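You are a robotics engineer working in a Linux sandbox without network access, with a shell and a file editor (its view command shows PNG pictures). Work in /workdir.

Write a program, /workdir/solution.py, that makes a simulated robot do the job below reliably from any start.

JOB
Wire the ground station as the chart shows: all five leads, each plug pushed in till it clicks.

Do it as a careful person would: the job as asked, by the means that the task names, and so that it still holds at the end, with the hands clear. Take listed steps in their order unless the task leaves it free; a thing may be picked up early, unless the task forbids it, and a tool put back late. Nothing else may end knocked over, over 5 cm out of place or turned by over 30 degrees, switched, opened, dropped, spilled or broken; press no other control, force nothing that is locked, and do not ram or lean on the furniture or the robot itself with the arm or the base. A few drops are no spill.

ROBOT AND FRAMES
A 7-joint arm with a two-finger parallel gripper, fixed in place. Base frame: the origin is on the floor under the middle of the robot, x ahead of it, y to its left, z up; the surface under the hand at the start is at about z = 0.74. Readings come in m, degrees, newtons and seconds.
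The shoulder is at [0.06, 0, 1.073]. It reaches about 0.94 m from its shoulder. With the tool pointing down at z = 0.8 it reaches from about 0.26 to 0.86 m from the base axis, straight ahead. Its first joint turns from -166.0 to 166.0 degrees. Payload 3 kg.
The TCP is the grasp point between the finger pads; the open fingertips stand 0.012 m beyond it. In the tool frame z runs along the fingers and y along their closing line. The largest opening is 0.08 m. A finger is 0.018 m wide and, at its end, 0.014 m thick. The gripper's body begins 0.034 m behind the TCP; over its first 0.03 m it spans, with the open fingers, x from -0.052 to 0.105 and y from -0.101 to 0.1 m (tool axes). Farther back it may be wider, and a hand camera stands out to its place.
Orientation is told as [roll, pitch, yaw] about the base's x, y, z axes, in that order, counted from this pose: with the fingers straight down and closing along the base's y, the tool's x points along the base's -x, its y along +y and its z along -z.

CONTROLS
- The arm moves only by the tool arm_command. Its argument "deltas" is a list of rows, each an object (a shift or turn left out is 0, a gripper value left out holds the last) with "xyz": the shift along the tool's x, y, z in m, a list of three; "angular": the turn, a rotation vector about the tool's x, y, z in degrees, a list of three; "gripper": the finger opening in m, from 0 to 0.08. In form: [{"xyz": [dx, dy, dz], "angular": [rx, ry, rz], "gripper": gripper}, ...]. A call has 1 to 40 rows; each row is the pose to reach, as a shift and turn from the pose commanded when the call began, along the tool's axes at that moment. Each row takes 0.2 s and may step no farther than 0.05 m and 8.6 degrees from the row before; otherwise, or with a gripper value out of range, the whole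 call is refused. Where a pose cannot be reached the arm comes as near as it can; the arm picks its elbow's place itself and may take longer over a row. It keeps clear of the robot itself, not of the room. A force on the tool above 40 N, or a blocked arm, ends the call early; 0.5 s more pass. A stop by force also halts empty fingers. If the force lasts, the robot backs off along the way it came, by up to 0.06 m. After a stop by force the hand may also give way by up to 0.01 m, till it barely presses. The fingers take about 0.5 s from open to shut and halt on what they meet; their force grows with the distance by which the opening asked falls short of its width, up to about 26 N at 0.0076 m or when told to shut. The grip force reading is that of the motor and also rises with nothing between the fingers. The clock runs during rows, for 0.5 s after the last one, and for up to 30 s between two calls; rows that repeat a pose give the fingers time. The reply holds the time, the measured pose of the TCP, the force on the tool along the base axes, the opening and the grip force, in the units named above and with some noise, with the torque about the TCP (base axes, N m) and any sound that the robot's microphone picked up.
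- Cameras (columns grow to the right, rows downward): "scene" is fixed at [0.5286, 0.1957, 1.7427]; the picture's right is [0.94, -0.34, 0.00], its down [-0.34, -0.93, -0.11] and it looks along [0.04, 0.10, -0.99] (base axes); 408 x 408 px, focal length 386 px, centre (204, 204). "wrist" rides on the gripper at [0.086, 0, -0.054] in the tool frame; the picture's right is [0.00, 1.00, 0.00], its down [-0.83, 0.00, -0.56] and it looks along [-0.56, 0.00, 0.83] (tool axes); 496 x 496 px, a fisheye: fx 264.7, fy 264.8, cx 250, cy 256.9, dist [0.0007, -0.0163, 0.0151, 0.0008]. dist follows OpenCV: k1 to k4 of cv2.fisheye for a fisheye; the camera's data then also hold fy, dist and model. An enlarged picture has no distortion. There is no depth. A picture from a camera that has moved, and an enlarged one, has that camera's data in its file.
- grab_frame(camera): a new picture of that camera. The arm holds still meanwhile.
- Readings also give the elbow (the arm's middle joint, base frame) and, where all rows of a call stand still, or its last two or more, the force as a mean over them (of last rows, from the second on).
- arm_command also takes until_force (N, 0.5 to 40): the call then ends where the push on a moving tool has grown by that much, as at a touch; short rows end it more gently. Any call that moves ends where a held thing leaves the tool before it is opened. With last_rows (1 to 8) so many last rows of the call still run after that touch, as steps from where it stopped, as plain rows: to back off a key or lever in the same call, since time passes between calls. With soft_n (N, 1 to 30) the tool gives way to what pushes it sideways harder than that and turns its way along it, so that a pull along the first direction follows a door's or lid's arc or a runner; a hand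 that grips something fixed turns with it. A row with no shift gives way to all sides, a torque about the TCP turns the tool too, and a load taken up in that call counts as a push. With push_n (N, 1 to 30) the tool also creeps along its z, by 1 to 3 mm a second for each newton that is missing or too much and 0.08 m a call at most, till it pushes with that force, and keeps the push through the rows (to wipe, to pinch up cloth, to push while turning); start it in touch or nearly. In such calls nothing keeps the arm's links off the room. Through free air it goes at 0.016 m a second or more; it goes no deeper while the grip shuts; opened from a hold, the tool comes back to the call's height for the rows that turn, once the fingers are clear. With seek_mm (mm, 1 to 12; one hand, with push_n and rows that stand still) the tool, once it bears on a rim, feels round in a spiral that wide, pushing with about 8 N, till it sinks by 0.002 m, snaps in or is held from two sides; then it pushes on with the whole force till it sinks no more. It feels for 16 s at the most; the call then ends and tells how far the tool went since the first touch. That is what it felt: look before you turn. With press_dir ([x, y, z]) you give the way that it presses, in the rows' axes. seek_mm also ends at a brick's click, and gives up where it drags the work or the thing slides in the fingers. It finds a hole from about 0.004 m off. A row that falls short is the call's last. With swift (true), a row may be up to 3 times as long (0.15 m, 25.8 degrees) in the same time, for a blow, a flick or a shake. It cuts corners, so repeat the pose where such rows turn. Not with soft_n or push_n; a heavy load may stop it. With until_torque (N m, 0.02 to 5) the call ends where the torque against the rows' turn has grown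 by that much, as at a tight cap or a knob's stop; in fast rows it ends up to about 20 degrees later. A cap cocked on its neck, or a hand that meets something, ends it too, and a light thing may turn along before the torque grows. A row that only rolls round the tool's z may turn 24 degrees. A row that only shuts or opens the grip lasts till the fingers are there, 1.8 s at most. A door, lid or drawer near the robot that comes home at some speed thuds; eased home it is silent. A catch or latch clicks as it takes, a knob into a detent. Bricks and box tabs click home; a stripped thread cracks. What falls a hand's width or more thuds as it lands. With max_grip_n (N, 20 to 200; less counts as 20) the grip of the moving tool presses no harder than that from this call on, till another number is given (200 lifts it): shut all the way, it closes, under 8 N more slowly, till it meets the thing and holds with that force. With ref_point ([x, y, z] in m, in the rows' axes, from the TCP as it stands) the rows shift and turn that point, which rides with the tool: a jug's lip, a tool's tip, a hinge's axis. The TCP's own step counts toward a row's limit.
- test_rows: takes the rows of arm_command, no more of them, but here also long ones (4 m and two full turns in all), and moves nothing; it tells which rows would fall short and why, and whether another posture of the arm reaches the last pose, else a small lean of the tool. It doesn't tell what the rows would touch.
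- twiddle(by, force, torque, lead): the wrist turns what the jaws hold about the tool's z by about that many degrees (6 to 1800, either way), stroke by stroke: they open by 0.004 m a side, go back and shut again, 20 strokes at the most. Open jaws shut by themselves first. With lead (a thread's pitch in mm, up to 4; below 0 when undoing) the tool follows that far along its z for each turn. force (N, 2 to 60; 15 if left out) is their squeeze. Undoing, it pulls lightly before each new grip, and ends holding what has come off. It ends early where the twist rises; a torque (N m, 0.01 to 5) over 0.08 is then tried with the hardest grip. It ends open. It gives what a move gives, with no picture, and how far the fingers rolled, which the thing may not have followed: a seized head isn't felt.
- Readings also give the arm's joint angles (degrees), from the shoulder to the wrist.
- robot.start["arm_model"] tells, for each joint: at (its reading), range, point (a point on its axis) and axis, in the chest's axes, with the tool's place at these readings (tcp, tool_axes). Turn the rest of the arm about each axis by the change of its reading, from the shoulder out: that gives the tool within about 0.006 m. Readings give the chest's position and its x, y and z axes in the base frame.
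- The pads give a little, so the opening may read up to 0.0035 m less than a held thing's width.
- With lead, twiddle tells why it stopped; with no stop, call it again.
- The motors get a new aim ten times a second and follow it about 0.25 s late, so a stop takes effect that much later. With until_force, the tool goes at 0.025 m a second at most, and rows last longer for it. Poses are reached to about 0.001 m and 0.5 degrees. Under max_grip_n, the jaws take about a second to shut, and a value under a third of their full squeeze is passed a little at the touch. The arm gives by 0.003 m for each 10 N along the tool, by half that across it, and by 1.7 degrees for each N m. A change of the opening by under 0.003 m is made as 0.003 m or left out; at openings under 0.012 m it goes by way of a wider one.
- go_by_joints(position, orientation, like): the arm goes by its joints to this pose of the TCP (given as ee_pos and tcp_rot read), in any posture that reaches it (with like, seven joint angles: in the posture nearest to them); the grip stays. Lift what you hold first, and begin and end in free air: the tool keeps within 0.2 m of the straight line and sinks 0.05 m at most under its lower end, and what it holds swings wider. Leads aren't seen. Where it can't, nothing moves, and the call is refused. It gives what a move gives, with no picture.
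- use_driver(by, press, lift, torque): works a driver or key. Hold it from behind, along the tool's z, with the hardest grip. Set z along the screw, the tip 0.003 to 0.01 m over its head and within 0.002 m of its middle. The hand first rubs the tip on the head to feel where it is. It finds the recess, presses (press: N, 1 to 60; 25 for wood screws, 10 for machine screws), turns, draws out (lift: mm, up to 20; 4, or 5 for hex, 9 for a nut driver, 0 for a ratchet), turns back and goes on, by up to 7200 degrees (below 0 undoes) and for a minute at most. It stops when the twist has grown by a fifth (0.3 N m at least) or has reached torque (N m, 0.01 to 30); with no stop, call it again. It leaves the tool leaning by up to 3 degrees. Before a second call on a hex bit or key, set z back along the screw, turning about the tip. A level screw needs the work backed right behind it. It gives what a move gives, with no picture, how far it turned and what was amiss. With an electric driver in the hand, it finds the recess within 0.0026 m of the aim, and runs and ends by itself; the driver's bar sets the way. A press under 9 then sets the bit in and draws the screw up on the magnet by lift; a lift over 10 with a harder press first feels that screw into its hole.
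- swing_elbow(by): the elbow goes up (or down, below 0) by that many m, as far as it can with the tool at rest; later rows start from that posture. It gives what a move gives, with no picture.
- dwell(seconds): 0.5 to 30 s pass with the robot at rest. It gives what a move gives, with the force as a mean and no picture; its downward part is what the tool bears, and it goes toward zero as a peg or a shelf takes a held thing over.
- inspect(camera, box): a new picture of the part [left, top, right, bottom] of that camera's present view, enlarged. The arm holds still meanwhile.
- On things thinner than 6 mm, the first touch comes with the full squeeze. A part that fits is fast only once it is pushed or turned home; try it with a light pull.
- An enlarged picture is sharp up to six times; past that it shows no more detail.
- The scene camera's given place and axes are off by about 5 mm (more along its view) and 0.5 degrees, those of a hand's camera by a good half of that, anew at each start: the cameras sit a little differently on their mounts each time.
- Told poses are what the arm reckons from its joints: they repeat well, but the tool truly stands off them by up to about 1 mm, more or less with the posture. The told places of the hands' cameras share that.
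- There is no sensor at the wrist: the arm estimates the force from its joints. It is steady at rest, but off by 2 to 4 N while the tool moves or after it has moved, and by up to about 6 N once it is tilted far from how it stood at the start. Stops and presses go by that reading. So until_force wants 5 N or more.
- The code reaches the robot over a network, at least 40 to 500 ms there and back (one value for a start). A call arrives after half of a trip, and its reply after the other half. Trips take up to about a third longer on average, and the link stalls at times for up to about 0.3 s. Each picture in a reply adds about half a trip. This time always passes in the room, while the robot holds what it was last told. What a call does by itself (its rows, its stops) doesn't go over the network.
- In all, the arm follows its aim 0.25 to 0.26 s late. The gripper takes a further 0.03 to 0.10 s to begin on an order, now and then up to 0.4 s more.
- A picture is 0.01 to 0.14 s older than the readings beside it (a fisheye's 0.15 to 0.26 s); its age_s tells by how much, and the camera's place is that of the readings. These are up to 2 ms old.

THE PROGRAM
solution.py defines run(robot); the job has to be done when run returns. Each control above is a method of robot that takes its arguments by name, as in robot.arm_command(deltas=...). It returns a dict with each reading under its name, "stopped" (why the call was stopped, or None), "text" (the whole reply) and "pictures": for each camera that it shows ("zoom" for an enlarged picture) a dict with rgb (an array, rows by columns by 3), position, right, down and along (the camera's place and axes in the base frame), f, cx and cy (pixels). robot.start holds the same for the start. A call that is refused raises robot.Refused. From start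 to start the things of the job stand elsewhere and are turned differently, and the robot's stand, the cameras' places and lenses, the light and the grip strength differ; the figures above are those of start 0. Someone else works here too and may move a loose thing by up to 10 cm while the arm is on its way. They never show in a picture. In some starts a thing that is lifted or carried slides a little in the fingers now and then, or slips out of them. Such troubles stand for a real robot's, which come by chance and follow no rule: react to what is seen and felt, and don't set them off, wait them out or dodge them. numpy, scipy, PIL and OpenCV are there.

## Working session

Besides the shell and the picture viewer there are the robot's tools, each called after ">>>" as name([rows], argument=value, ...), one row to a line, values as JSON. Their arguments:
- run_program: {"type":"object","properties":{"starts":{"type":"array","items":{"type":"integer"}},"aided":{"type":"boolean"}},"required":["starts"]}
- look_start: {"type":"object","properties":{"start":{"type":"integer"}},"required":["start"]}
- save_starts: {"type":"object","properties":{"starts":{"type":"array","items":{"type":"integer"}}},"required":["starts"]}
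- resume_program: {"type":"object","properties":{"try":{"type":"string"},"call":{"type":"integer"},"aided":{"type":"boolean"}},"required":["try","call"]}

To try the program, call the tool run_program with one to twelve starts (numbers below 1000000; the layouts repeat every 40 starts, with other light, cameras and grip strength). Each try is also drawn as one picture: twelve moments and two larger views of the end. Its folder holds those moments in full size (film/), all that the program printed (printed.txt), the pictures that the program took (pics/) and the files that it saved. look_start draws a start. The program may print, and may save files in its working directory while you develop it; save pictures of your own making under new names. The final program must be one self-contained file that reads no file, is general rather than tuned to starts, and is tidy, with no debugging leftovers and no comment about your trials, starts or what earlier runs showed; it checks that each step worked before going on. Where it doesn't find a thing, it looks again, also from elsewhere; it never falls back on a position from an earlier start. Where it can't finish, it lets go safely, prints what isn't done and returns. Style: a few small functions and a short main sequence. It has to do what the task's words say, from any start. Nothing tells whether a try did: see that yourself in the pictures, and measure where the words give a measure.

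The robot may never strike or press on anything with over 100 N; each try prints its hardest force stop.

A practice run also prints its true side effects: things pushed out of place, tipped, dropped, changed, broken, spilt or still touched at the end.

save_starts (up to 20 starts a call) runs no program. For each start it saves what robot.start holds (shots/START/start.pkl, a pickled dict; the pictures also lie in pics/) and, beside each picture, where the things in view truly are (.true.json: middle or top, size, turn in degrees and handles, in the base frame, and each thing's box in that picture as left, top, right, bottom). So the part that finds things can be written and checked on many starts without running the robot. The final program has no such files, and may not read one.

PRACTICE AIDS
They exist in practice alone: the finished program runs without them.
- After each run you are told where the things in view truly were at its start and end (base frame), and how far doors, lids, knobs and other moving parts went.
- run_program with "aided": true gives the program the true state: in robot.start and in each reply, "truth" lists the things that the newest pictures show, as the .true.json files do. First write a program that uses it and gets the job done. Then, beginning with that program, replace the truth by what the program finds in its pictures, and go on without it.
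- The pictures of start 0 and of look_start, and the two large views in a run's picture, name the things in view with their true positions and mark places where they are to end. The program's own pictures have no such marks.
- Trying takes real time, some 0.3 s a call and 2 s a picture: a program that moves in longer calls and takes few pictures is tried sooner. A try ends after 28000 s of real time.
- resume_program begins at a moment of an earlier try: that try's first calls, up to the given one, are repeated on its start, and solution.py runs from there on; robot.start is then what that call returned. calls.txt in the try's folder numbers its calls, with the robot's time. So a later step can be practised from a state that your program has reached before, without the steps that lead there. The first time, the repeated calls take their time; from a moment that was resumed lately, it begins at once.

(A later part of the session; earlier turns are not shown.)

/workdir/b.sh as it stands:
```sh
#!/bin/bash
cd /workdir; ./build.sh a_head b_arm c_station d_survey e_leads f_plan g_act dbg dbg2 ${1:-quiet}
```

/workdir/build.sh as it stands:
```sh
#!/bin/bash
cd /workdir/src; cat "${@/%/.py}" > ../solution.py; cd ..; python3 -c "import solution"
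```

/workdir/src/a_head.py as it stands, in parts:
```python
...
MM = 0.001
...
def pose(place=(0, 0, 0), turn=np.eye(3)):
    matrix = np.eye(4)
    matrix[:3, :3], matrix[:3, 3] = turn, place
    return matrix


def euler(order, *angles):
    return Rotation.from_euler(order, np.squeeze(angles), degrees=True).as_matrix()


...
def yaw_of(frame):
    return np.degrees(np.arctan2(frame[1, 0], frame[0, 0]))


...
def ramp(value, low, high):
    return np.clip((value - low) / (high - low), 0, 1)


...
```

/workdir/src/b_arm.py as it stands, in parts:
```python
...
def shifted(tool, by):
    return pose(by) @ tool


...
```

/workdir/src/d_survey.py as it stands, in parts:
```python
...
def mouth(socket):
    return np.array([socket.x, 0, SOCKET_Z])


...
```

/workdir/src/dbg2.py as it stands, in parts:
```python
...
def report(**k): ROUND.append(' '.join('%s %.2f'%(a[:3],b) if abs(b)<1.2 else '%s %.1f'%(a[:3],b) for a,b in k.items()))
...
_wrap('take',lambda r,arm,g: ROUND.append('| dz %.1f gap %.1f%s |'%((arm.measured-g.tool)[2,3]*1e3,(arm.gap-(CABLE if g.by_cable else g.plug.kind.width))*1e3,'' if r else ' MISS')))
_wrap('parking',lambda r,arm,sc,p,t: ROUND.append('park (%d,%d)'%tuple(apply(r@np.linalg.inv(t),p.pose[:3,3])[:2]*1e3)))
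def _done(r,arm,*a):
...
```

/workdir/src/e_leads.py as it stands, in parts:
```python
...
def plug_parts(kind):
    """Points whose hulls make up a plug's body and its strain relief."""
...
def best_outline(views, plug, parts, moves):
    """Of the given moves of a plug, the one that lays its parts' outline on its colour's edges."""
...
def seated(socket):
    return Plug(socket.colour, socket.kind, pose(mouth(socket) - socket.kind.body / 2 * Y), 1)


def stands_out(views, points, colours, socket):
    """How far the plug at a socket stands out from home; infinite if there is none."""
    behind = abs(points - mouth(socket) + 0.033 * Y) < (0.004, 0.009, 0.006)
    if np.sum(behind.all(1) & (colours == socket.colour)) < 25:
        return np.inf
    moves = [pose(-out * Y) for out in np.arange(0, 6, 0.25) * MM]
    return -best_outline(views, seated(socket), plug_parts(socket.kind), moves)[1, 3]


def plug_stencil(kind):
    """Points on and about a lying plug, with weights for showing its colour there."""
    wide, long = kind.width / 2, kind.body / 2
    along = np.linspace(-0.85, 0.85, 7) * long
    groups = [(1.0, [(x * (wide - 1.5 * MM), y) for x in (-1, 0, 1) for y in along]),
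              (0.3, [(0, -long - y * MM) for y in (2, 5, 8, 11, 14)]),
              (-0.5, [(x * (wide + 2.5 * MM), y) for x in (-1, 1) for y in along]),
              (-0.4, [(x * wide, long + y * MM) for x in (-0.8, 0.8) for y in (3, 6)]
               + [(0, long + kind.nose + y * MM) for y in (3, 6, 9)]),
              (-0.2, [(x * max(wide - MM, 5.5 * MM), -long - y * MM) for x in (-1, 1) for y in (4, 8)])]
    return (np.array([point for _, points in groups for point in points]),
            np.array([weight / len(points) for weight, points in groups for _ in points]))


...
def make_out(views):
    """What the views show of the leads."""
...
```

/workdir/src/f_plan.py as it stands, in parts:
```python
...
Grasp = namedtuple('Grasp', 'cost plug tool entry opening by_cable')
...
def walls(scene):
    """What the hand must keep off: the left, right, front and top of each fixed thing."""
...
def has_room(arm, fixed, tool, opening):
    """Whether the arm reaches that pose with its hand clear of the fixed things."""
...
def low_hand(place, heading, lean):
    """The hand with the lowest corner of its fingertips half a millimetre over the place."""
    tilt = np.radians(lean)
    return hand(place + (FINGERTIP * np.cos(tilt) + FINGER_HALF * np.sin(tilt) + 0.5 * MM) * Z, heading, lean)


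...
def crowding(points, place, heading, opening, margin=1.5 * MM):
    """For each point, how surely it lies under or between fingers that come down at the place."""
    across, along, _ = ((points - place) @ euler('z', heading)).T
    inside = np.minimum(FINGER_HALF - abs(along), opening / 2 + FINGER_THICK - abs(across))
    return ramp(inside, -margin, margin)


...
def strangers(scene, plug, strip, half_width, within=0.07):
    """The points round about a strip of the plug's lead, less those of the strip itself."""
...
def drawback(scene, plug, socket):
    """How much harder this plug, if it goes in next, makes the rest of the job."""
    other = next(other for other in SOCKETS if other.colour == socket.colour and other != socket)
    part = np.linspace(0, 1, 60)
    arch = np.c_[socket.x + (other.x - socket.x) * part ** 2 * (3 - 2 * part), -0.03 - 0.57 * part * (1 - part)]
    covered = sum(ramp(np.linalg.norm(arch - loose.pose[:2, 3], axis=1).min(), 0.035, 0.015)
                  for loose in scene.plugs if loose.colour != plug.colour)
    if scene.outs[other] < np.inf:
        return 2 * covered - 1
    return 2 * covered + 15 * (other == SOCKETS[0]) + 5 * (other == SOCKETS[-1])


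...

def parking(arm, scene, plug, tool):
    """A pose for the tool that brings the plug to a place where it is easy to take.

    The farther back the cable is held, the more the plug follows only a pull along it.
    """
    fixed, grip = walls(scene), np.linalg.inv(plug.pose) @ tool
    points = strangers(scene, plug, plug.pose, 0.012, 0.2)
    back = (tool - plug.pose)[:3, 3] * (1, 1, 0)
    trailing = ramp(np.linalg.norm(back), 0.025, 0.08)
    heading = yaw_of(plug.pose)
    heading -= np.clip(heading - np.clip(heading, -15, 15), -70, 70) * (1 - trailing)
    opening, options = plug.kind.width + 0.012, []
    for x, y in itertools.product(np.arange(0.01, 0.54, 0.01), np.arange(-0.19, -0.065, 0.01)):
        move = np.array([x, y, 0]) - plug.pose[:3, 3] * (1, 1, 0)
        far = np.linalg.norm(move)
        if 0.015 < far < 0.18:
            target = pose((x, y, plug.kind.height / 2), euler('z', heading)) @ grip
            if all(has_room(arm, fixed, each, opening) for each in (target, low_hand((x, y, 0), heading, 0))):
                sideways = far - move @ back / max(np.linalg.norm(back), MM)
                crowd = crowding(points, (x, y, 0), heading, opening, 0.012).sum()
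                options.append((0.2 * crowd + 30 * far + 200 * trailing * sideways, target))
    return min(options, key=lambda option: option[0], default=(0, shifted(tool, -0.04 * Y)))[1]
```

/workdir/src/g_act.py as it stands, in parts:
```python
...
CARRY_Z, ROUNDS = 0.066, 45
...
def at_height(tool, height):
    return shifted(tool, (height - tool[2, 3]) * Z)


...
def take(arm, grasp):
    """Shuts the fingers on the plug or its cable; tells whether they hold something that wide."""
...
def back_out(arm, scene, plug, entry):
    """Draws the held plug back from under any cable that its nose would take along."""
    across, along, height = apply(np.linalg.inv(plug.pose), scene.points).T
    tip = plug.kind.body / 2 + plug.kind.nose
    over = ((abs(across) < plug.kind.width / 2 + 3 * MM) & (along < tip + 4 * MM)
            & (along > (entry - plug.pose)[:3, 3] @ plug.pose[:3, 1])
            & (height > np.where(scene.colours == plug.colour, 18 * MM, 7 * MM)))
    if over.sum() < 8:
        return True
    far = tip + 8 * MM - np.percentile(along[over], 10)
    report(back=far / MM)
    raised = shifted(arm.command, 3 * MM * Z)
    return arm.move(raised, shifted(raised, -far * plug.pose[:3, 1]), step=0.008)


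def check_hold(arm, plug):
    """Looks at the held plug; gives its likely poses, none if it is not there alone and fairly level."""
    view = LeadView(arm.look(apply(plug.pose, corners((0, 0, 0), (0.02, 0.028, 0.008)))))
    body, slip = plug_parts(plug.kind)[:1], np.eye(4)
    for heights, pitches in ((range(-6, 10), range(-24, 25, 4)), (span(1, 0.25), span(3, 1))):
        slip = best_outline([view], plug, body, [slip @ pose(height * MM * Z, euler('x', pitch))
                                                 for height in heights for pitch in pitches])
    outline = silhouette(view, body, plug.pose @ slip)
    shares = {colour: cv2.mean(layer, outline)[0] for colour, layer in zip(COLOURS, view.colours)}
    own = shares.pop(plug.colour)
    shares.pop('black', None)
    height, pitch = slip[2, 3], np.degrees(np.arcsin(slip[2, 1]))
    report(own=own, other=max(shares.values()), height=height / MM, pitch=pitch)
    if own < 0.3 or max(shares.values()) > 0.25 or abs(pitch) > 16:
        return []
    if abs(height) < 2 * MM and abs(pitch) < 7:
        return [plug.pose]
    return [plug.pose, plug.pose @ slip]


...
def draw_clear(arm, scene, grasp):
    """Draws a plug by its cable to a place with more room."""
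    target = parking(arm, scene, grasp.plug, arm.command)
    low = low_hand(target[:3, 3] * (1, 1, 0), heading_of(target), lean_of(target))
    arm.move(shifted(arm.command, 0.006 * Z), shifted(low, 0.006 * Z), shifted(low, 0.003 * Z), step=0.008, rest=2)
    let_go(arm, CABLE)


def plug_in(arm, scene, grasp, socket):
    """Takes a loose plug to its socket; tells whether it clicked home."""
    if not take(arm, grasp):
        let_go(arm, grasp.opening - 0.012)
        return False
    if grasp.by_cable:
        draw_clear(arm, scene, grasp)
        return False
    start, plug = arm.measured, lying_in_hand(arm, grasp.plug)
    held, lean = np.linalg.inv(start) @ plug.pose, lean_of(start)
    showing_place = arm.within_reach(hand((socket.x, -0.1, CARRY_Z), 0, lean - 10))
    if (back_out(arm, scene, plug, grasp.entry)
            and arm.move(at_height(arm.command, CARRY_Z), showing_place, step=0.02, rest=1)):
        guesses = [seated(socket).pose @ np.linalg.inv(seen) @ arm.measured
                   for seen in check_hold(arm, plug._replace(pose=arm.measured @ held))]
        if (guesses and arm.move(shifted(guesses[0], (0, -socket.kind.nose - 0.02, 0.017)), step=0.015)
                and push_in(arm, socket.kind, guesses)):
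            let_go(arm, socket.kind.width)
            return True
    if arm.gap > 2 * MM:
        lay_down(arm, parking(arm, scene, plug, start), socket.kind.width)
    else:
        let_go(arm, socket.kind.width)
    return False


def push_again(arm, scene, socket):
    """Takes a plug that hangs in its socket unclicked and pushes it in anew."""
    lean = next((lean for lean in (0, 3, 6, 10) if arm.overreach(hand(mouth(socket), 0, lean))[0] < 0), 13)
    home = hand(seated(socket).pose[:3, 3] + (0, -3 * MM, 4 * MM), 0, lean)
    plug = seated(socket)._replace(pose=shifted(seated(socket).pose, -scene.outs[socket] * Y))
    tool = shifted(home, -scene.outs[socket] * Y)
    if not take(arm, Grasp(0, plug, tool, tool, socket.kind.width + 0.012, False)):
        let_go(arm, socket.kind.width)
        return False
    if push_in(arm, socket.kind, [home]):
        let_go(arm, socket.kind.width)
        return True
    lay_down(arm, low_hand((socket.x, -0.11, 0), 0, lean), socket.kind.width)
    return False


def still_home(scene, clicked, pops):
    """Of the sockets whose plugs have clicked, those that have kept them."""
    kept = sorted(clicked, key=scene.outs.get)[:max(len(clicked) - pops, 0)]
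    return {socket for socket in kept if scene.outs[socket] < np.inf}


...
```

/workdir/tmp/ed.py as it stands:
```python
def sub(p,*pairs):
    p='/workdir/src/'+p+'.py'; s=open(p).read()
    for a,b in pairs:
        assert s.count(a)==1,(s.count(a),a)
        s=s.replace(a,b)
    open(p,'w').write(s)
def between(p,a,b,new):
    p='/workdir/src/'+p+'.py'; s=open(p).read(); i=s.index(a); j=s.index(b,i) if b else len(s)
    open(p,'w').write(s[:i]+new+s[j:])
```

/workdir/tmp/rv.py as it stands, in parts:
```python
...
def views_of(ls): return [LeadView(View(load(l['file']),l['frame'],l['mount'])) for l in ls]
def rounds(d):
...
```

View /workdir/tmp/m.png

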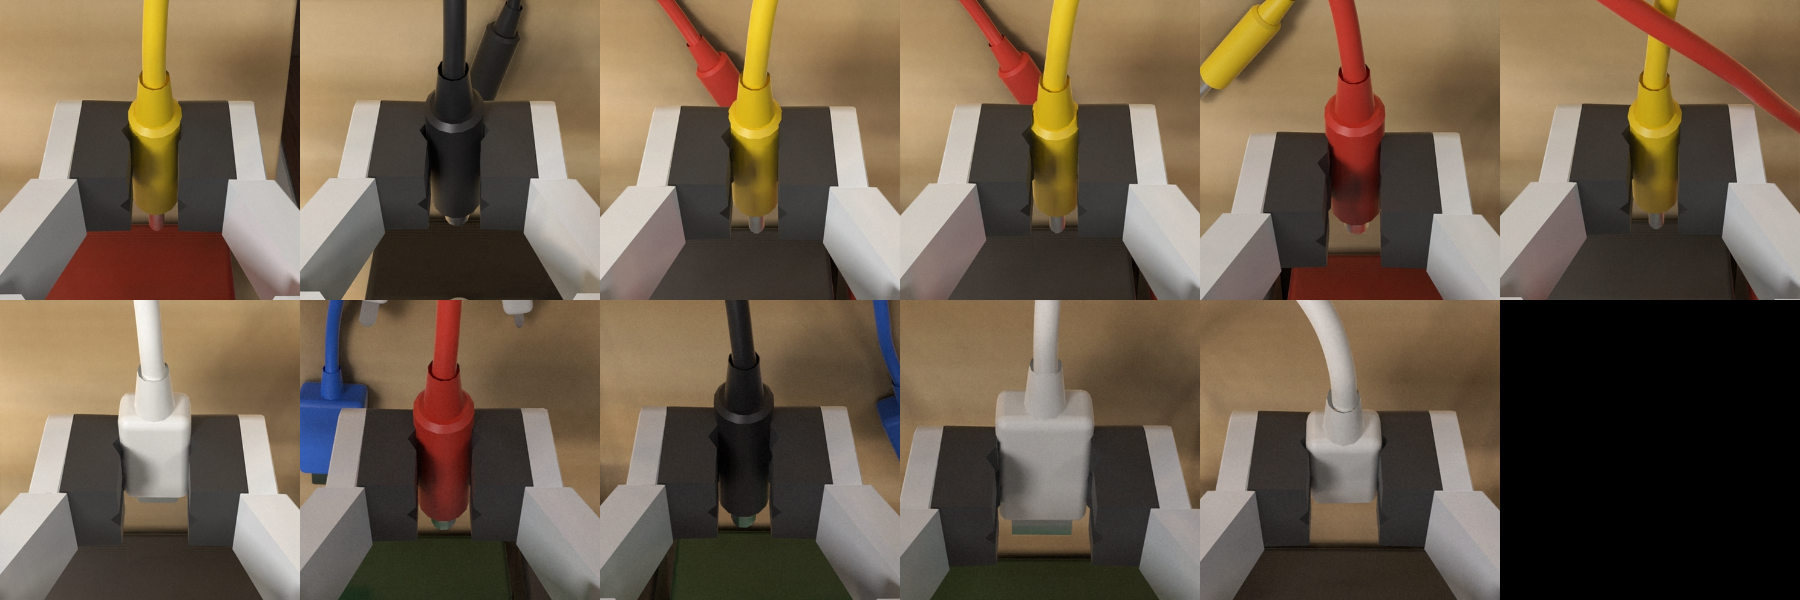

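```bash
cd /workdir && cat > tmp/e1.py <<'E'
from ed import *
between('e_leads','def stands_out(','def plug_stencil(','''def stands_out(views, points, socket):
    """How far the plug at a socket is from home, by the points of its colour; infinite if none is there."""
    tail = points - mouth(socket) + (socket.kind.body + 6 * MM) * Y
    if np.sum((abs(tail) < (0.007, 0.009, 0.007)).all(1)) < 25:
        return np.inf
    aside, _, up = tail[(abs(tail) < (0.014, 0.009, 0.012)).all(1)].mean(0)
    moves = [pose(-out * Y) for out in np.arange(0, 6, 0.25) * MM]
    out = -best_outline(views, seated(socket), plug_parts(socket.kind), moves)[1, 3]
    return max(out, abs(aside) - 1.5 * MM, abs(up - 2 * MM) - 3.5 * MM)


''')
sub('e_leads',("stands_out(views, points, colours, socket)","stands_out(views, points[colours == socket.colour], socket)"))
sub('f_plan',("return 2 * covered - 1","return 2 * covered - 8"))
between('f_plan','def parking(',None,'''def pushed_along(points, start, move):
    """For each point, how far shut fingers would push it on a straight move."""
    far = np.linalg.norm(move[:2])
    ahead, aside = ((points - start)[:, :2] @ [[move[0], -move[1]], [move[1], move[0]]] / far).T
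    return (far + 0.012 - ahead) * ((ahead > 0) & (abs(aside) < 0.018))


def parking(arm, scene, plug, tool, dragged):
    """A pose for the tool that brings the plug to a place where it is easy to take.

    The farther back the cable is held, the more the plug follows only a pull along it.
    """
    fixed, grip = walls(scene), np.linalg.inv(plug.pose) @ tool
    points = strangers(scene, plug, plug.pose, 0.012, 0.2)
    back = (tool - plug.pose)[:3, 3] * (1, 1, 0)
    trailing = ramp(np.linalg.norm(back), 0.025, 0.08)
    heading = yaw_of(plug.pose)
    heading -= np.clip(heading - np.clip(heading, -15, 15), -45, 45) * (1 - trailing)
    opening, options = plug.kind.width + 0.012, []
    for x, y in itertools.product(np.arange(0.01, 0.58, 0.01), np.arange(-0.2, -0.055, 0.01)):
        move = np.array([x, y, 0]) - plug.pose[:3, 3] * (1, 1, 0)
        far = np.linalg.norm(move)
        if 0.015 < far < (0.08 if dragged else 0.16):
            target = pose((x, y, plug.kind.height / 2), euler('z', heading)) @ grip
            if all(has_room(arm, fixed, each, opening) for each in (target, low_hand((x, y, 0), heading, 3))):
                cost = 30 * far + 0.1 * min(crowding(points, (x, y, 0), heading, opening, 0.012).sum(), 80)
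                if dragged:
                    pushed = pushed_along(points, tool[:3, 3], (target - tool)[:3, 3])
                    cost += 0.3 * ramp(pushed, 0.012, 0.045).sum()
                    cost += 200 * trailing * (far - move @ back / np.linalg.norm(back))
                options.append((cost, target))
    return min(options, key=lambda option: option[0], default=(0, shifted(tool, -0.03 * Y)))[1]
''')
sub('g_act',("parking(arm, scene, grasp.plug, arm.command)","parking(arm, scene, grasp.plug, arm.command, True)"),
("parking(arm, scene, plug, start)","parking(arm, scene, plug, start, False)"),
("    arm.move(shifted(arm.command, 0.006 * Z), shifted(low, 0.006 * Z), shifted(low, 0.003 * Z), step=0.008, rest=2)\n",
 "    arm.move(shifted(arm.command, 0.004 * Z), shifted(low, 0.004 * Z), step=0.004, until_force=7)\n"),
("""            & (height > np.where(scene.colours == plug.colour, 18 * MM, 7 * MM)))
    if over.sum() < 8:
        return True
    far = tip + 8 * MM - np.percentile(along[over], 10)
    report(back=far / MM)
    raised = shifted(arm.command, 3 * MM * Z)
    return arm.move(raised, shifted(raised, -far * plug.pose[:3, 1]), step=0.008)
""","""            & (height > np.where(np.isin(scene.colours, (plug.colour, 'white', 'black')), 15 * MM, 4 * MM)))
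    if over.sum() >= 8:
        far = tip + 8 * MM - np.percentile(along[over], 10)
        report(back=far / MM)
        raised = shifted(arm.command, 3 * MM * Z)
        arm.move(raised, shifted(raised, -far * plug.pose[:3, 1]), step=0.004, until_force=7)
"""),
("""    if (back_out(arm, scene, plug, grasp.entry)
            and arm.move(at_height(arm.command, CARRY_Z), showing_place, step=0.02, rest=1)):""",
"""    back_out(arm, scene, plug, grasp.entry)
    if arm.move(at_height(arm.command, CARRY_Z), showing_place, step=0.02, rest=1):"""),
("range(-24, 25, 4)), (span","range(-16, 17, 4)), (span"),(" or abs(pitch) > 16:",":"),(" alone and fairly level"," alone"),
("if scene.outs[socket] < np.inf}","if scene.outs[socket] < 3.5 * MM}"),
("""    plug = seated(socket)._replace(pose=shifted(seated(socket).pose, -scene.outs[socket] * Y))
    tool = shifted(home, -scene.outs[socket] * Y)
    if not take(arm, Grasp(0, plug, tool, tool, socket.kind.width + 0.012, False)):""",
"""    tool = shifted(home, -scene.outs[socket] * Y)
    if not take(arm, Grasp(0, seated(socket), tool, tool, socket.kind.width + 0.016, False)):"""))
sub('dbg2',("lambda r,arm,sc,p,t:","lambda r,arm,sc,p,t,d:"))
E
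./py tmp/e1.py; ./b.sh; cat > tmp/t12.py <<'E'
from rv import *
for run,ks in (('021_start5',(5,12,13,14,16)),('021_start77',(10,))):
    R=rounds(run)
    for k in ks: print(run,k,np.round(np.array(list(make_out(views_of(R[k]['scan'])).outs.values()))*1e3,1))
E
./py tmp/t12.py
```

```text
021_start5 5 [0.5 inf inf inf 0.2 inf 0.  inf 0.2 2. ]
021_start5 12 [0.8 1.5 1.  inf 0.5 0.5 0.5 inf 0.2 0.2]
021_start5 13 [0.8 0.8 1.2 inf 0.2 1.  0.2 1.  0.8 2.3]
021_start5 14 [0.8 1.  1.5 inf inf 0.8 0.2 0.5 4.4 0.2]
021_start5 16 [1.2 1.  1.5 0.2 0.2 0.8 0.  0.  3.8 1.5]
021_start77 10 [1.2 1.2 1.5 0.2 0.2 0.8 0.2 2.5 0.  2. ]
```

```bash
cd /workdir && sed -i 's/abs(aside) - 1.5 \* MM/abs(aside) - 0.5 * MM/' src/e_leads.py && ./b.sh && tail -3 runs/021_start77/printed.txt | cut -c1-200; ls runs/021_start77/film | head -20; du -sh runs; df -h . | tail -1
```

```text
r9 n314 3 whi (209,-105,4) h89 s0.93 c2.7 a-3 e(-25,0,5) | dz -0.1 gap -0.9 | own 0.89 oth 0.00 hei 0.25 pit -10.0 pus -0.62 pus 2.5 OK
10 of 10 plugs have clicked home.
rounds 10 cal 35 0.20 outs [1.2, 1.2, 1.5, 0.2, 0.2, 0.8, 0.2, 2.5, 0.0, 2.0] real 406
00_0s.png
01_26s.png
02_48s.png
03_76s.png
04_104s.png
05_132s.png
06_166s.png
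07_206s.png
08_258s.png
09_323s.png
10_399s.png
11_489s.png
855M	runs
/dev/vda        252G  2.3G   79G   3% /
```

>>> run_program(starts=[41,48,55,70,73,79])

```text
start 41: the program ran to its end; ended at 531 s after 344 calls; force stops 0; side effects: none; picture: runs/022_start41/film.png
truly, at the start (base frame, m): yellow lead middle [0.204, 0.518, 0.742]; yellow lead plug middle [0.234, 0.613, 0.745], turned -31.0 degrees; yellow lead plug middle [0.275, 0.588, 0.745], turned -31.0 degrees; red lead middle [0.255, 0.478, 0.744]; red lead plug middle [0.3, 0.579, 0.746], turned 164.0 degrees; red lead plug middle [0.337, 0.558, 0.745], turned 127.0 degrees; white lead middle [0.332, 0.441, 0.742]; white lead plug middle [0.423, 0.489, 0.744], turned -74.0 degrees; white lead plug middle [0.433, 0.443, 0.744], turned -77.0 degrees; blue lead middle [0.484, 0.3, 0.742]; blue lead plug middle [0.508, 0.414, 0.745], turned -24.0 degrees; blue lead plug middle [0.552, 0.395, 0.745], turned -24.0 degrees; black lead middle [0.518, 0.191, 0.742]; black lead plug middle [0.519, 0.289, 0.745], turned -15.0 degrees; black lead plug middle [0.566, 0.277, 0.745], turned -15.0 degrees
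truly, at the end (base frame, m): yellow lead middle [0.277, 0.587, 0.76]; yellow lead plug middle [0.309, 0.688, 0.776], turned -45.0 degrees; yellow lead plug middle [0.379, 0.617, 0.776], turned -45.0 degrees; red lead middle [0.336, 0.51, 0.762]; red lead plug middle [0.48, 0.512, 0.776], turned 135.0 degrees; red lead plug middle [0.339, 0.653, 0.776], turned 135.0 degrees; white lead middle [0.396, 0.468, 0.758]; white lead plug middle [0.411, 0.583, 0.775], turned -45.0 degrees; white lead plug middle [0.512, 0.48, 0.775], turned -45.0 degrees; blue lead middle [0.442, 0.405, 0.759]; blue lead plug middle [0.442, 0.549, 0.776], turned -45.0 degrees; blue lead plug middle [0.587, 0.403, 0.776], turned -47.0 degrees; black lead middle [0.521, 0.342, 0.759]; black lead plug middle [0.545, 0.447, 0.775], turned -45.0 degrees; black lead plug middle [0.624, 0.367, 0.776], turned -45.0 degrees; lithium cell middle [0.849, 0.12, 0.779], turned 135.0 degrees
10 of 10 plugs have clicked home.
rounds 10 cal 35 0.13 outs [0.5, 1.0, 1.2, 0.2, 0.8, 0.5, 0.3, 0.5, 1.4, 0.8] real 450

start 48: the program ran to its end; ended at 903 s after 655 calls; force stops 1, the hardest at 40 N; side effects: none; picture: runs/022_start48/film.png
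truly, at the start (base frame, m): yellow lead middle [0.324, 0.579, 0.742]; yellow lead plug middle [0.36, 0.671, 0.745], turned -34.0 degrees; yellow lead plug middle [0.4, 0.645, 0.745], turned -37.0 degrees; red lead middle [0.366, 0.517, 0.742]; red lead plug middle [0.454, 0.596, 0.745], turned -62.0 degrees; red lead plug middle [0.477, 0.554, 0.745], turned -61.0 degrees; white lead middle [0.461, 0.428, 0.742]; white lead plug middle [0.516, 0.513, 0.744], turned -46.0 degrees; white lead plug middle [0.549, 0.478, 0.744], turned -46.0 degrees; blue lead middle [0.601, 0.319, 0.742]; blue lead plug middle [0.632, 0.432, 0.745], turned -27.0 degrees; blue lead plug middle [0.675, 0.41, 0.745], turned -28.0 degrees; black lead middle [0.634, 0.233, 0.742]; black lead plug middle [0.644, 0.329, 0.745], turned -20.0 degrees; black lead plug middle [0.688, 0.315, 0.745], turned -19.0 degrees
truly, at the end (base frame, m): yellow lead middle [0.383, 0.622, 0.759]; yellow lead plug middle [0.415, 0.723, 0.776], turned -45.0 degrees; yellow lead plug middle [0.485, 0.652, 0.776], turned -45.0 degrees; red lead middle [0.458, 0.545, 0.769]; red lead plug middle [0.586, 0.547, 0.776], turned 140.0 degrees; red lead plug middle [0.445, 0.688, 0.776], turned 132.0 degrees; white lead middle [0.505, 0.501, 0.759]; white lead plug middle [0.517, 0.619, 0.776], turned -45.0 degrees; white lead plug middle [0.619, 0.515, 0.776], turned -45.0 degrees; blue lead middle [0.554, 0.437, 0.758]; blue lead plug middle [0.548, 0.585, 0.776], turned -45.0 degrees; blue lead plug middle [0.694, 0.439, 0.776], turned -45.0 degrees; black lead middle [0.626, 0.379, 0.762]; black lead plug middle [0.651, 0.482, 0.776], turned -45.0 degrees; black lead plug middle [0.731, 0.402, 0.776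], turned -45.0 degrees; wiring chart middle [0.796, 0.721, 0.888], turned -48.0 degrees
 0.003 m and 0.0 degrees)
   !! reach 275 an: row 6 (row 6: the arm is stretched; short by 0.004 m and 0.0 degrees)
   !! reach 288 an: row 6 (row 6: the arm is stretched; short by 0.004 m and 0.0 degrees)
   !! reach 304 an: row 5 (row 5: the arm is stretched; short by 0.004 m and 0.0 degrees)
r5 n186 5 red (163,-88,6) h-15 s1.27 c0.2 a-3 | dz 0.6 gap -1.3 | own 0.93 oth 0.00 hei -4.7 pit 13.0 dep -7.6 pus -0.56 dep -4.1 pus -1.6 dep -4.4 pus 1.9 dep -4.6 pus -0.64 dep -5.4 pus 0.85 dep -3.5 pus -1.00 dep -5.4 pus 2.3 dep -3.8 pus -0.93 dep -4.4 pus 2.4 dep -4.6 pus -0.22 dep -4.7 pus 2.9 dep -4.3 pus -0.85 dep -4.6 pus 0.85 dep -4.7 pus -1.8 park (159,-109) --
   !! reach 372 an: row 3 (row 3: the arm is stretched; short by 0.001 m and 3.0 degrees)
   !! reach 374 an: row 2 (row 2: the arm is stretched; short by 0.004 m and 1.0 degrees)
   !! reach 383 an: row 3 (row 3: the arm is stretched; short by 0.001 m and 3.0 degrees)
   !! reach 388 an: row 2 (row 2: the arm is stretched; short by 0.004 m and 1.0 degrees)
   !! reach 397 an: row 3 (row 3: the arm is stretched; short by 0.002 m and 4.0 degrees)
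   !! reach 400 an: row 2 (row 2: the arm is stretched; short by 0.003 m and 1.0 degrees)
   !! reach 409 an: row 3 (row 3: the arm is stretched; short by 0.0 m and 4.0 degrees)
   !! reach 414 an: row 2 (row 2: the arm is stretched; short by 0.003 m and 1.0 degrees)
   !! reach 421 an: row 3 (row 3: the arm is stretched; short by 0.001 m and 4.0 degrees)
   !! reach 425 an: row 1 (row 1: the arm is stretched; short by 0.004 m and 0.0 degrees)
   !! reach 426 an: row 3 (row 3: the arm is stretched; short by 0.004 m and 0.0 degrees)
   !! reach 435 an: row 3 (row 3: the arm is stretched; short by 0.0 m and 4.0 degrees)
   !! reach 440 an: row 2 (row 2: the arm is stretched; short by 0.004 m and 1.0 degrees)
   !! reach 449 an: row 3 (row 3: the arm is stretched; short by 0.0 m and 4.0 degrees)
   !! reach 453 an: row 2 (row 2: the arm is stretched; short by 0.004 m and 1.0 degrees)
r7 n353 1 red (184,-96,5) h-68 s1.18 c2.0 a-3 m20 l3 | dz 0.6 gap -1.1 | bac 9.9 own 0.86 oth 0.00 hei 1.8 pit 15.0 dep -7.9 dep -12.4 dep -8.6 dep -12.8 dep -8.0 dep -16.4 dep -11.8 dep -12.6 dep -11.2 dep -14.5 dep -11.2 dep -12.6 dep -10.7 dep -12.5 park (169,-109) --
r12 n600 7 bla (395,-29,5) h14 s0.81 c7.2 CABLE a-70 | dz 1.0 gap -1.3 | park (420,-99) --
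10 of 10 plugs have clicked home.
rounds 14 cal 35 0.13 outs [0.2, 0.2, 0.8, 0.1, 0.2, 0.8, 0.1, 0.2, 0.2, 0.5] real 1046

start 55: the program ran to its end; ended at 474 s after 353 calls; force stops 0; side effects: none; picture: runs/022_start55/film.png
truly, at the start (base frame, m): yellow lead middle [0.318, 0.437, 0.742]; yellow lead plug middle [0.368, 0.523, 0.745], turned -44.0 degrees; yellow lead plug middle [0.402, 0.49, 0.745], turned -44.0 degrees; red lead middle [0.37, 0.391, 0.742]; red lead plug middle [0.44, 0.486, 0.745], turned -48.0 degrees; red lead plug middle [0.472, 0.45, 0.745], turned -48.0 degrees; white lead middle [0.454, 0.289, 0.742]; white lead plug middle [0.515, 0.371, 0.744], turned -50.0 degrees; white lead plug middle [0.546, 0.333, 0.744], turned -50.0 degrees; blue lead middle [0.513, 0.22, 0.742]; blue lead plug middle [0.588, 0.31, 0.745], turned -42.0 degrees; blue lead plug middle [0.607, 0.283, 0.745], turned -48.0 degrees; black lead middle [0.627, 0.059, 0.745]; black lead plug middle [0.732, 0.046, 0.745], turned 101.0 degrees; black lead plug middle [0.698, 0.135, 0.745], turned 119.0 degrees
truly, at the end (base frame, m): yellow lead middle [0.379, 0.489, 0.758]; yellow lead plug middle [0.415, 0.582, 0.776], turned -45.0 degrees; yellow lead plug middle [0.485, 0.511, 0.776], turned -45.0 degrees; red lead middle [0.442, 0.403, 0.758]; red lead plug middle [0.445, 0.547, 0.776], turned -45.0 degrees; red lead plug middle [0.586, 0.406, 0.776], turned -45.0 degrees; white lead middle [0.502, 0.363, 0.759]; white lead plug middle [0.517, 0.477, 0.776], turned -45.0 degrees; white lead plug middle [0.619, 0.374, 0.776], turned -45.0 degrees; blue lead middle [0.549, 0.298, 0.759]; blue lead plug middle [0.548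, 0.443, 0.776], turned -45.0 degrees; blue lead plug middle [0.694, 0.298, 0.776], turned -45.0 degrees; black lead middle [0.66, 0.297, 0.762]; black lead plug middle [0.73, 0.261, 0.776], turned 134.0 degrees; black lead plug middle [0.649, 0.341, 0.776], turned 131.0 degrees; lithium cell middle [0.955, 0.014, 0.779], turned 135.0 degrees
   !! short 89 [ 0.     -0.0091 -0.0021]
10 of 10 plugs have clicked home.
rounds 10 cal 35 0.19 outs [0.8, 1.2, 1.5, 0.9, 0.5, 1.5, 0.4, 1.0, 0.2, 1.5] real 451

start 70: the program ran to its end; ended at 1126 s after 796 calls; force stops 0; side effects: none; picture: runs/022_start70/film.png
truly, at the start (base frame, m): yellow lead middle [0.257, 0.412, 0.742]; yellow lead plug middle [0.303, 0.5, 0.745], turned -42.0 degrees; yellow lead plug middle [0.339, 0.468, 0.745], turned -42.0 degrees; red lead middle [0.353, 0.407, 0.743]; red lead plug middle [0.379, 0.521, 0.745], turned -24.0 degrees; red lead plug middle [0.422, 0.503, 0.745], turned -25.0 degrees; white lead middle [0.38, 0.402, 0.743]; white lead plug middle [0.455, 0.469, 0.745], turned -61.0 degrees; white lead plug middle [0.478, 0.429, 0.744], turned -61.0 degrees; blue lead middle [0.504, 0.219, 0.743]; blue lead plug middle [0.502, 0.336, 0.745], turned -12.0 degrees; blue lead plug middle [0.549, 0.327, 0.745], turned -10.0 degrees; black lead middle [0.503, 0.188, 0.745]; black lead plug middle [0.554, 0.273, 0.746], turned -45.0 degrees; black lead plug middle [0.596, 0.226, 0.745], turned -56.0 degrees
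truly, at the end (base frame, m): yellow lead middle [0.313, 0.551, 0.759]; yellow lead plug middle [0.344, 0.652, 0.776], turned -45.0 degrees; yellow lead plug middle [0.415, 0.581, 0.776], turned -44.0 degrees; red lead middle [0.429, 0.465, 0.779]; red lead plug middle [0.374, 0.617, 0.775], turned -45.0 degrees; red lead plug middle [0.515, 0.477, 0.776], turned -45.0 degrees; white lead middle [0.458, 0.444, 0.776]; white lead plug middle [0.446, 0.547, 0.776], turned 138.0 degrees; white lead plug middle [0.548, 0.445, 0.776], turned 135.0 degrees; blue lead middle [0.47, 0.386, 0.757]; blue lead plug middle [0.477, 0.513, 0.775], turned -42.0 degrees; blue lead plug middle [0.622, 0.369, 0.775], turned -48.0 degrees; black lead middle [0.573, 0.348, 0.763]; black lead plug middle [0.58, 0.411, 0.776], turned -43.0 degrees; black lead plug middle [0.659, 0.332, 0.777], turned -48.0 degrees; lithium cell middle [0.884, 0.085, 0.779], turned 135.0 degrees
r6 n228 6 whi (251,-91,5) h-51 s0.99 c5.1 a-3 l10 e(9,-12,13) | dz 8.5 gap 6.1 MISS | --
r8 n282 AGAIN 9 out 4.0 | dz -0.7 gap -1.3 | <pop@289> dep -8.6 dep -7.9 dep -8.1 dep -9.3 dep -7.7 dep -7.7 dep -11.9 --
r10 n386 7 bla (494,-110,6) h-105 s1.28 c0.9 a0 | dz 0.7 gap -1.1 | own 0.99 oth 0.00 hei 2.0 pit -6.0 dep -8.5 dep -7.2 pus 0.40 OK
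r12 n453 AGAIN 4 out 3.9 | dz -0.8 gap -0.5 | <pop@462> pus -2.3 OK
r13 n482 AGAIN 7 out 5.5 | dz 0.7 gap -1.3 | <pop@490> dep -6.2 pus -1.8 OK
r14 n510 6 whi (234,-88,5) h-80 s0.97 c8.9 CABLE a-104 m44 z20 | dz 0.6 gap -1.4 | park (229,-109) --
r15 n533 6 whi (215,-82,6) h-62 s1.10 c10.9 a-3 m20 l6 e(1,-29,13) | dz 2.1 gap -0.6 | bac 40.9 own 0.58 oth 0.23 hei 3.2 pit -1.00 pus -9.6 pus -6.5 pus -11.0 pus -4.5 pus -4.4 pus -6.3 pus -10.5 pus -10.3 pus -10.2 pus -7.9 pus -10.3 pus -10.0 pus -5.3 pus -8.0 park (280,-79) --
r16 n656 6 whi (286,-67,7) h-32 s0.93 c6.1 a-7 m20 e(-29,6,13) | dz 0.6 gap -14.2 MISS | --
r17 n678 <pop, pop@667> 6 whi (289,-45,7) h-28 s1.10 c2.2 a-7 m10 l6 | dz 0.8 gap -0.7 | own 0.81 oth 0.00 hei -1.00 pit 17.0 pus -1.13 OK
r19 n740 1 red (170,-71,5) h35 s1.03 c4.4 a-7 l6 e(-24,-17,13) | dz 1.1 gap -1.3 | bac 35.7 own 0.90 oth 0.00 hei 3.8 pit 16.0 dep -7.9 dep -11.6 dep -11.1 dep -7.0 pus -1.3 OK
10 of 10 plugs have clicked home.
rounds 20 cal 35 0.14 outs [1.2, 1.8, 1.8, 1.5, 1.5, 1.2, 0.5, 1.5, 2.1, 1.2] real 1490

start 73: the program ran to its end; ended at 1204 s after 850 calls; force stops 0; side effects: none; picture: runs/022_start73/film.png
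truly, at the start (base frame, m): yellow lead middle [0.351, 0.412, 0.744]; yellow lead plug middle [0.395, 0.491, 0.747], turned 160.0 degrees; yellow lead plug middle [0.422, 0.48, 0.745], turned 126.0 degrees; red lead middle [0.465, 0.372, 0.742]; red lead plug middle [0.522, 0.474, 0.745], turned -45.0 degrees; red lead plug middle [0.562, 0.442, 0.745], turned -43.0 degrees; white lead middle [0.395, 0.351, 0.746]; white lead plug middle [0.495, 0.363, 0.748], turned -94.0 degrees; white lead plug middle [0.492, 0.339, 0.746], turned -84.0 degrees; blue lead middle [0.581, 0.237, 0.742]; blue lead plug middle [0.649, 0.332, 0.745], turned -47.0 degrees; blue lead plug middle [0.682, 0.297, 0.745], turned -47.0 degrees; black lead middle [0.626, 0.123, 0.742]; black lead plug middle [0.656, 0.216, 0.745], turned -31.0 degrees; black lead plug middle [0.697, 0.191, 0.745], turned -31.0 degrees
truly, at the end (base frame, m): yellow lead middle [0.429, 0.501, 0.756]; yellow lead plug middle [0.473, 0.578, 0.745], turned 164.0 degrees; yellow lead plug middle [0.485, 0.581, 0.776], turned 136.0 degrees; red lead middle [0.465, 0.372, 0.742]; red lead plug middle [0.522, 0.474, 0.745], turned -45.0 degrees; red lead plug middle [0.562, 0.442, 0.745], turned -43.0 degrees; white lead middle [0.395, 0.352, 0.745]; white lead plug middle [0.495, 0.363, 0.748], turned -95.0 degrees; white lead plug middle [0.492, 0.339, 0.746], turned -84.0 degrees; blue lead middle [0.619, 0.299, 0.758]; blue lead plug middle [0.619, 0.443, 0.776], turned -44.0 degrees; blue lead plug middle [0.764, 0.298, 0.776], turned -45.0 degrees; black lead middle [0.697, 0.235, 0.765]; black lead plug middle [0.721, 0.341, 0.775], turned -45.0 degrees; black lead plug middle [0.801, 0.261, 0.776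], turned -44.0 degrees; wiring chart middle [0.835, 0.547, 0.888], turned -42.0 degrees
 the arm is stretched; short by 0.004 m and 1.0 degrees)
   !! reach 140 an: row 4 (row 4: the arm is stretched; short by 0.001 m and 4.0 degrees)
   !! reach 145 an: row 3 (row 3: the arm is stretched; short by 0.004 m and 1.0 degrees)
r0 n38 8 blu (338,-73,5) h-2 s1.04 c0.2 a-3 | dz -0.2 gap -1.0 | bac 33.0 own 0.99 oth 0.00 hei -1.2 pit 19.0 pus -8.0 pus -13.1 pus -8.0 pus -11.8 pus -8.2 pus -14.3 pus -8.3 pus -14.5 pus -8.7 pus -13.3 pus -8.8 pus -11.9 pus -7.1 pus -13.4 park (350,-89) --
r5 n290 AGAIN 9 out 4.2 | dz -0.4 gap -1.5 | <pop@299> dep -7.0 pus -4.6 OK
r6 n320 AGAIN 9 out 5.8 | dz 0.1 gap -1.5 | <pop@329> dep -5.6 pus -1.5 OK
r7 n349 AGAIN 7 out 4.8 | dz -0.5 gap -1.8 | <pop@358> dep -7.0 pus -4.7 OK
r8 n377 AGAIN 7 out 4.5 | dz 0.4 gap -1.5 | <pop@386> dep -7.5 pus -4.8 OK
   !! short 422 [ 0.0006 -0.0095 -0.0022]
r9 n407 AGAIN 7 out 5.0 | dz -0.1 gap -1.5 | <pop@416> dep -5.1 pus -2.0 OK
   !! short 450 [-0.0002 -0.0094 -0.0017]
r10 n437 AGAIN 7 out 5.8 | dz 0.3 gap -1.3 | <pop@444> dep -5.1 pus -2.6 OK
r11 n465 AGAIN 9 out 5.2 | dz -0.2 gap -1.5 | <pop@474> dep -6.9 pus -5.0 OK
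r12 n495 AGAIN 9 out 3.5 | dz -0.5 gap -1.5 | <pop@502> dep -8.2 dep -10.4 dep -11.7 dep -7.5 pus -2.3 OK
   !! short 590 [ 0.0005 -0.0102  0.0006]
r14 n576 AGAIN 9 out 5.2 | dz 0.1 gap -1.5 | <pop@584> dep -5.3 pus -2.0 OK
   !! short 619 [ 0.0003 -0.0096  0.0009]
r15 n605 AGAIN 9 out 5.8 | dz 0.0 gap -1.3 | <pop@613> dep -5.4 pus -1.6 OK
   !! short 649 [ 0.0004 -0.0095  0.0006]
r16 n634 AGAIN 7 out 4.0 | dz -0.0 gap -1.3 | <pop@643> dep -7.6 pus -2.7 OK
   !! short 677 [-0.0002 -0.0104  0.0002]
r17 n664 AGAIN 9 out 5.5 | dz -0.2 gap -1.3 | <pop@671> dep -5.4 pus -1.8 OK
r18 n692 AGAIN 9 out 5.5 | dz -0.4 gap -1.3 | <pop@701> dep -9.5 dep -5.6 pus -3.9 OK
r19 n728 AGAIN 0 out 4.2 | dz 0.4 gap -1.2 | <pop@736> dep -10.1 pus -8.0 dep -9.8 pus -2.6 OK
r20 n765 AGAIN 7 out 4.0 | dz 0.4 gap -1.2 | <pop@774> dep -12.1 dep -8.0 dep -12.1 dep -7.6 pus -2.9 OK
r21 n815 AGAIN 9 out 3.8 | dz 0.2 gap -1.5 | <pop@824> dep -9.2 dep -6.2 pus -3.0 OK
Not done: the red lead is not plugged into receiver 9 V IN.
Not done: the yellow lead is not plugged into recorder VIDEO IN.
Not done: the white lead is not plugged into recorder 5 V IN.
Not done: the red lead is not plugged into power unit 9 V OUT.
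Not done: the white lead is not plugged into power unit 5 V OUT.
5 of 10 plugs have clicked home.
rounds 22 cal 35 0.32 outs [2.3, inf, inf, inf, 1.6, inf, inf, 2.8, 1.5, 2.3] real 1146

start 79: the program ran to its end; ended at 1143 s after 818 calls; force stops 0; side effects: none; picture: runs/022_start79/film.png
truly, at the start (base frame, m): yellow lead middle [0.372, 0.417, 0.747]; yellow lead plug middle [0.339, 0.521, 0.745], turned -8.0 degrees; yellow lead plug middle [0.474, 0.483, 0.747], turned -48.0 degrees; red lead middle [0.336, 0.433, 0.744]; red lead plug middle [0.448, 0.456, 0.745], turned -90.0 degrees; red lead plug middle [0.454, 0.423, 0.745], turned -83.0 degrees; white lead middle [0.487, 0.278, 0.742]; white lead plug middle [0.501, 0.378, 0.744], turned -19.0 degrees; white lead plug middle [0.545, 0.363, 0.744], turned -26.0 degrees; blue lead middle [0.531, 0.221, 0.743]; blue lead plug middle [0.614, 0.308, 0.745], turned -57.0 degrees; blue lead plug middle [0.635, 0.264, 0.745], turned -50.0 degrees; black lead middle [0.47, 0.175, 0.745]; black lead plug middle [0.495, 0.267, 0.746], turned -31.0 degrees; black lead plug middle [0.541, 0.246, 0.745], turned -33.0 degrees
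truly, at the end (base frame, m): yellow lead middle [0.381, 0.484, 0.76]; yellow lead plug middle [0.415, 0.582, 0.776], turned -45.0 degrees; yellow lead plug middle [0.485, 0.511, 0.776], turned -43.0 degrees; red lead middle [0.44, 0.405, 0.758]; red lead plug middle [0.445, 0.546, 0.776], turned -44.0 degrees; red lead plug middle [0.585, 0.406, 0.776], turned -47.0 degrees; white lead middle [0.502, 0.359, 0.761]; white lead plug middle [0.518, 0.474, 0.777], turned -35.0 degrees; white lead plug middle [0.616, 0.375, 0.778], turned -53.0 degrees; blue lead middle [0.451, 0.376, 0.769]; blue lead plug middle [0.558, 0.36, 0.749], turned 104.0 degrees; blue lead plug middle [0.548, 0.443, 0.776], turned -45.0 degrees; black lead middle [0.631, 0.236, 0.757]; black lead plug middle [0.651, 0.341, 0.776], turned -45.0 degrees; black lead plug middle [0.731, 0.261, 0.776], turned -45.0 degrees; lithium cell middle [0.955, 0.014, 0.779], turned 135.0 degrees
r1 n72 2 yel (130,-47,9) h-31 s1.01 c2.4 a-3 m20 l6 | dz 0.1 gap -1.1 | own 0.77 oth 0.01 hei -2.0 pit -7.0 dep -13.9 dep -9.6 pus -0.09 OK
r7 n268 1 red (64,-60,8) h15 s1.21 c0.2 a-3 | dz -0.2 gap -1.1 | own 0.91 oth 0.00 hei 1.8 pit -3.0 dep -9.3 dep -9.2 dep -10.8 dep -10.3 dep -10.4 dep -7.6 pus -6.2 dep -11.1 park (50,-59) --
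r9 n376 9 bla (321,-148,5) h154 s0.87 c8.2 a-3 m-10 z17 e(-15,-21,0) | dz -0.2 gap -1.1 | <pop@384> <pop@385> own 0.69 oth 0.31 hei -2.5 pit 18.0 park (300,-129) -- POP
r11 n434 9 bla (320,-122,4) h-79 s1.24 c0.2 a-3 | dz -0.1 gap -1.4 | own 0.99 oth 0.00 hei -2.0 pit -14.0 dep -8.6 dep -9.3 dep -7.1 pus -1.4 OK
   !! short 508 [ 0.0007 -0.0103  0.002 ]
r12 n480 AGAIN 9 out 5.0 | dz -0.2 gap -1.8 | <pop@489> dep -8.1 dep -10.4 dep -5.6 pus -3.2 OK
r13 n523 7 bla (217,-98,8) h56 s0.85 c3.9 a-3 e(13,-8,12) | dz 6.2 gap 6.2 MISS | --
r14 n543 7 bla (219,-97,6) h59 s0.85 c8.4 CABLE a-100 m8 | dz -0.2 gap -1.4 | park (240,-109) --
r15 n566 7 bla (236,-118,6) h67 s1.00 c2.3 a-3 | dz 0.3 gap -1.1 | bac 28.2 own 0.98 oth 0.00 hei 1.5 pit -5.0 dep -9.4 dep -8.3 dep -9.6 dep -9.3 dep -7.8 dep -7.8 dep -10.3 park (210,-190) --
r17 n672 8 blu (220,-18,6) h46 s0.93 c7.2 CABLE a-67 m-36 z16 | dz -0.7 gap -1.7 | park (189,-89) --
r18 n696 8 blu (223,-49,5) h9 s0.86 c9.6 CABLE a-49 m-24 e(15,-25,12) | dz 0.5 gap -1.7 | park (240,-59) --
r19 n717 AGAIN 9 out 3.8 | dz 0.2 gap -1.4 | <pop@724> dep -7.7 dep -10.0 dep -11.4 dep -7.8 dep -7.6 pus -2.3 OK
r20 n773 8 blu (245,-55,5) h1 s0.89 c6.4 CABLE a-50 m-20 | dz 0.5 gap -1.7 | park (240,-69) --
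r21 n795 8 blu (245,-63,5) h-3 s0.90 c7.2 CABLE a-67 m-28 | dz -0.1 gap -1.4 | park (240,-79) --
Not done: the white lead is not plugged into recorder 5 V IN.
Not done: the blue lead is not plugged into monitor SCREEN IN.
8 of 10 plugs have clicked home.
rounds 22 cal 35 0.25 outs [0.5, 1.0, 1.0, 4.8, 0.4, 1.7, 3.4, 0.0, inf, 0.2] real 1297
```

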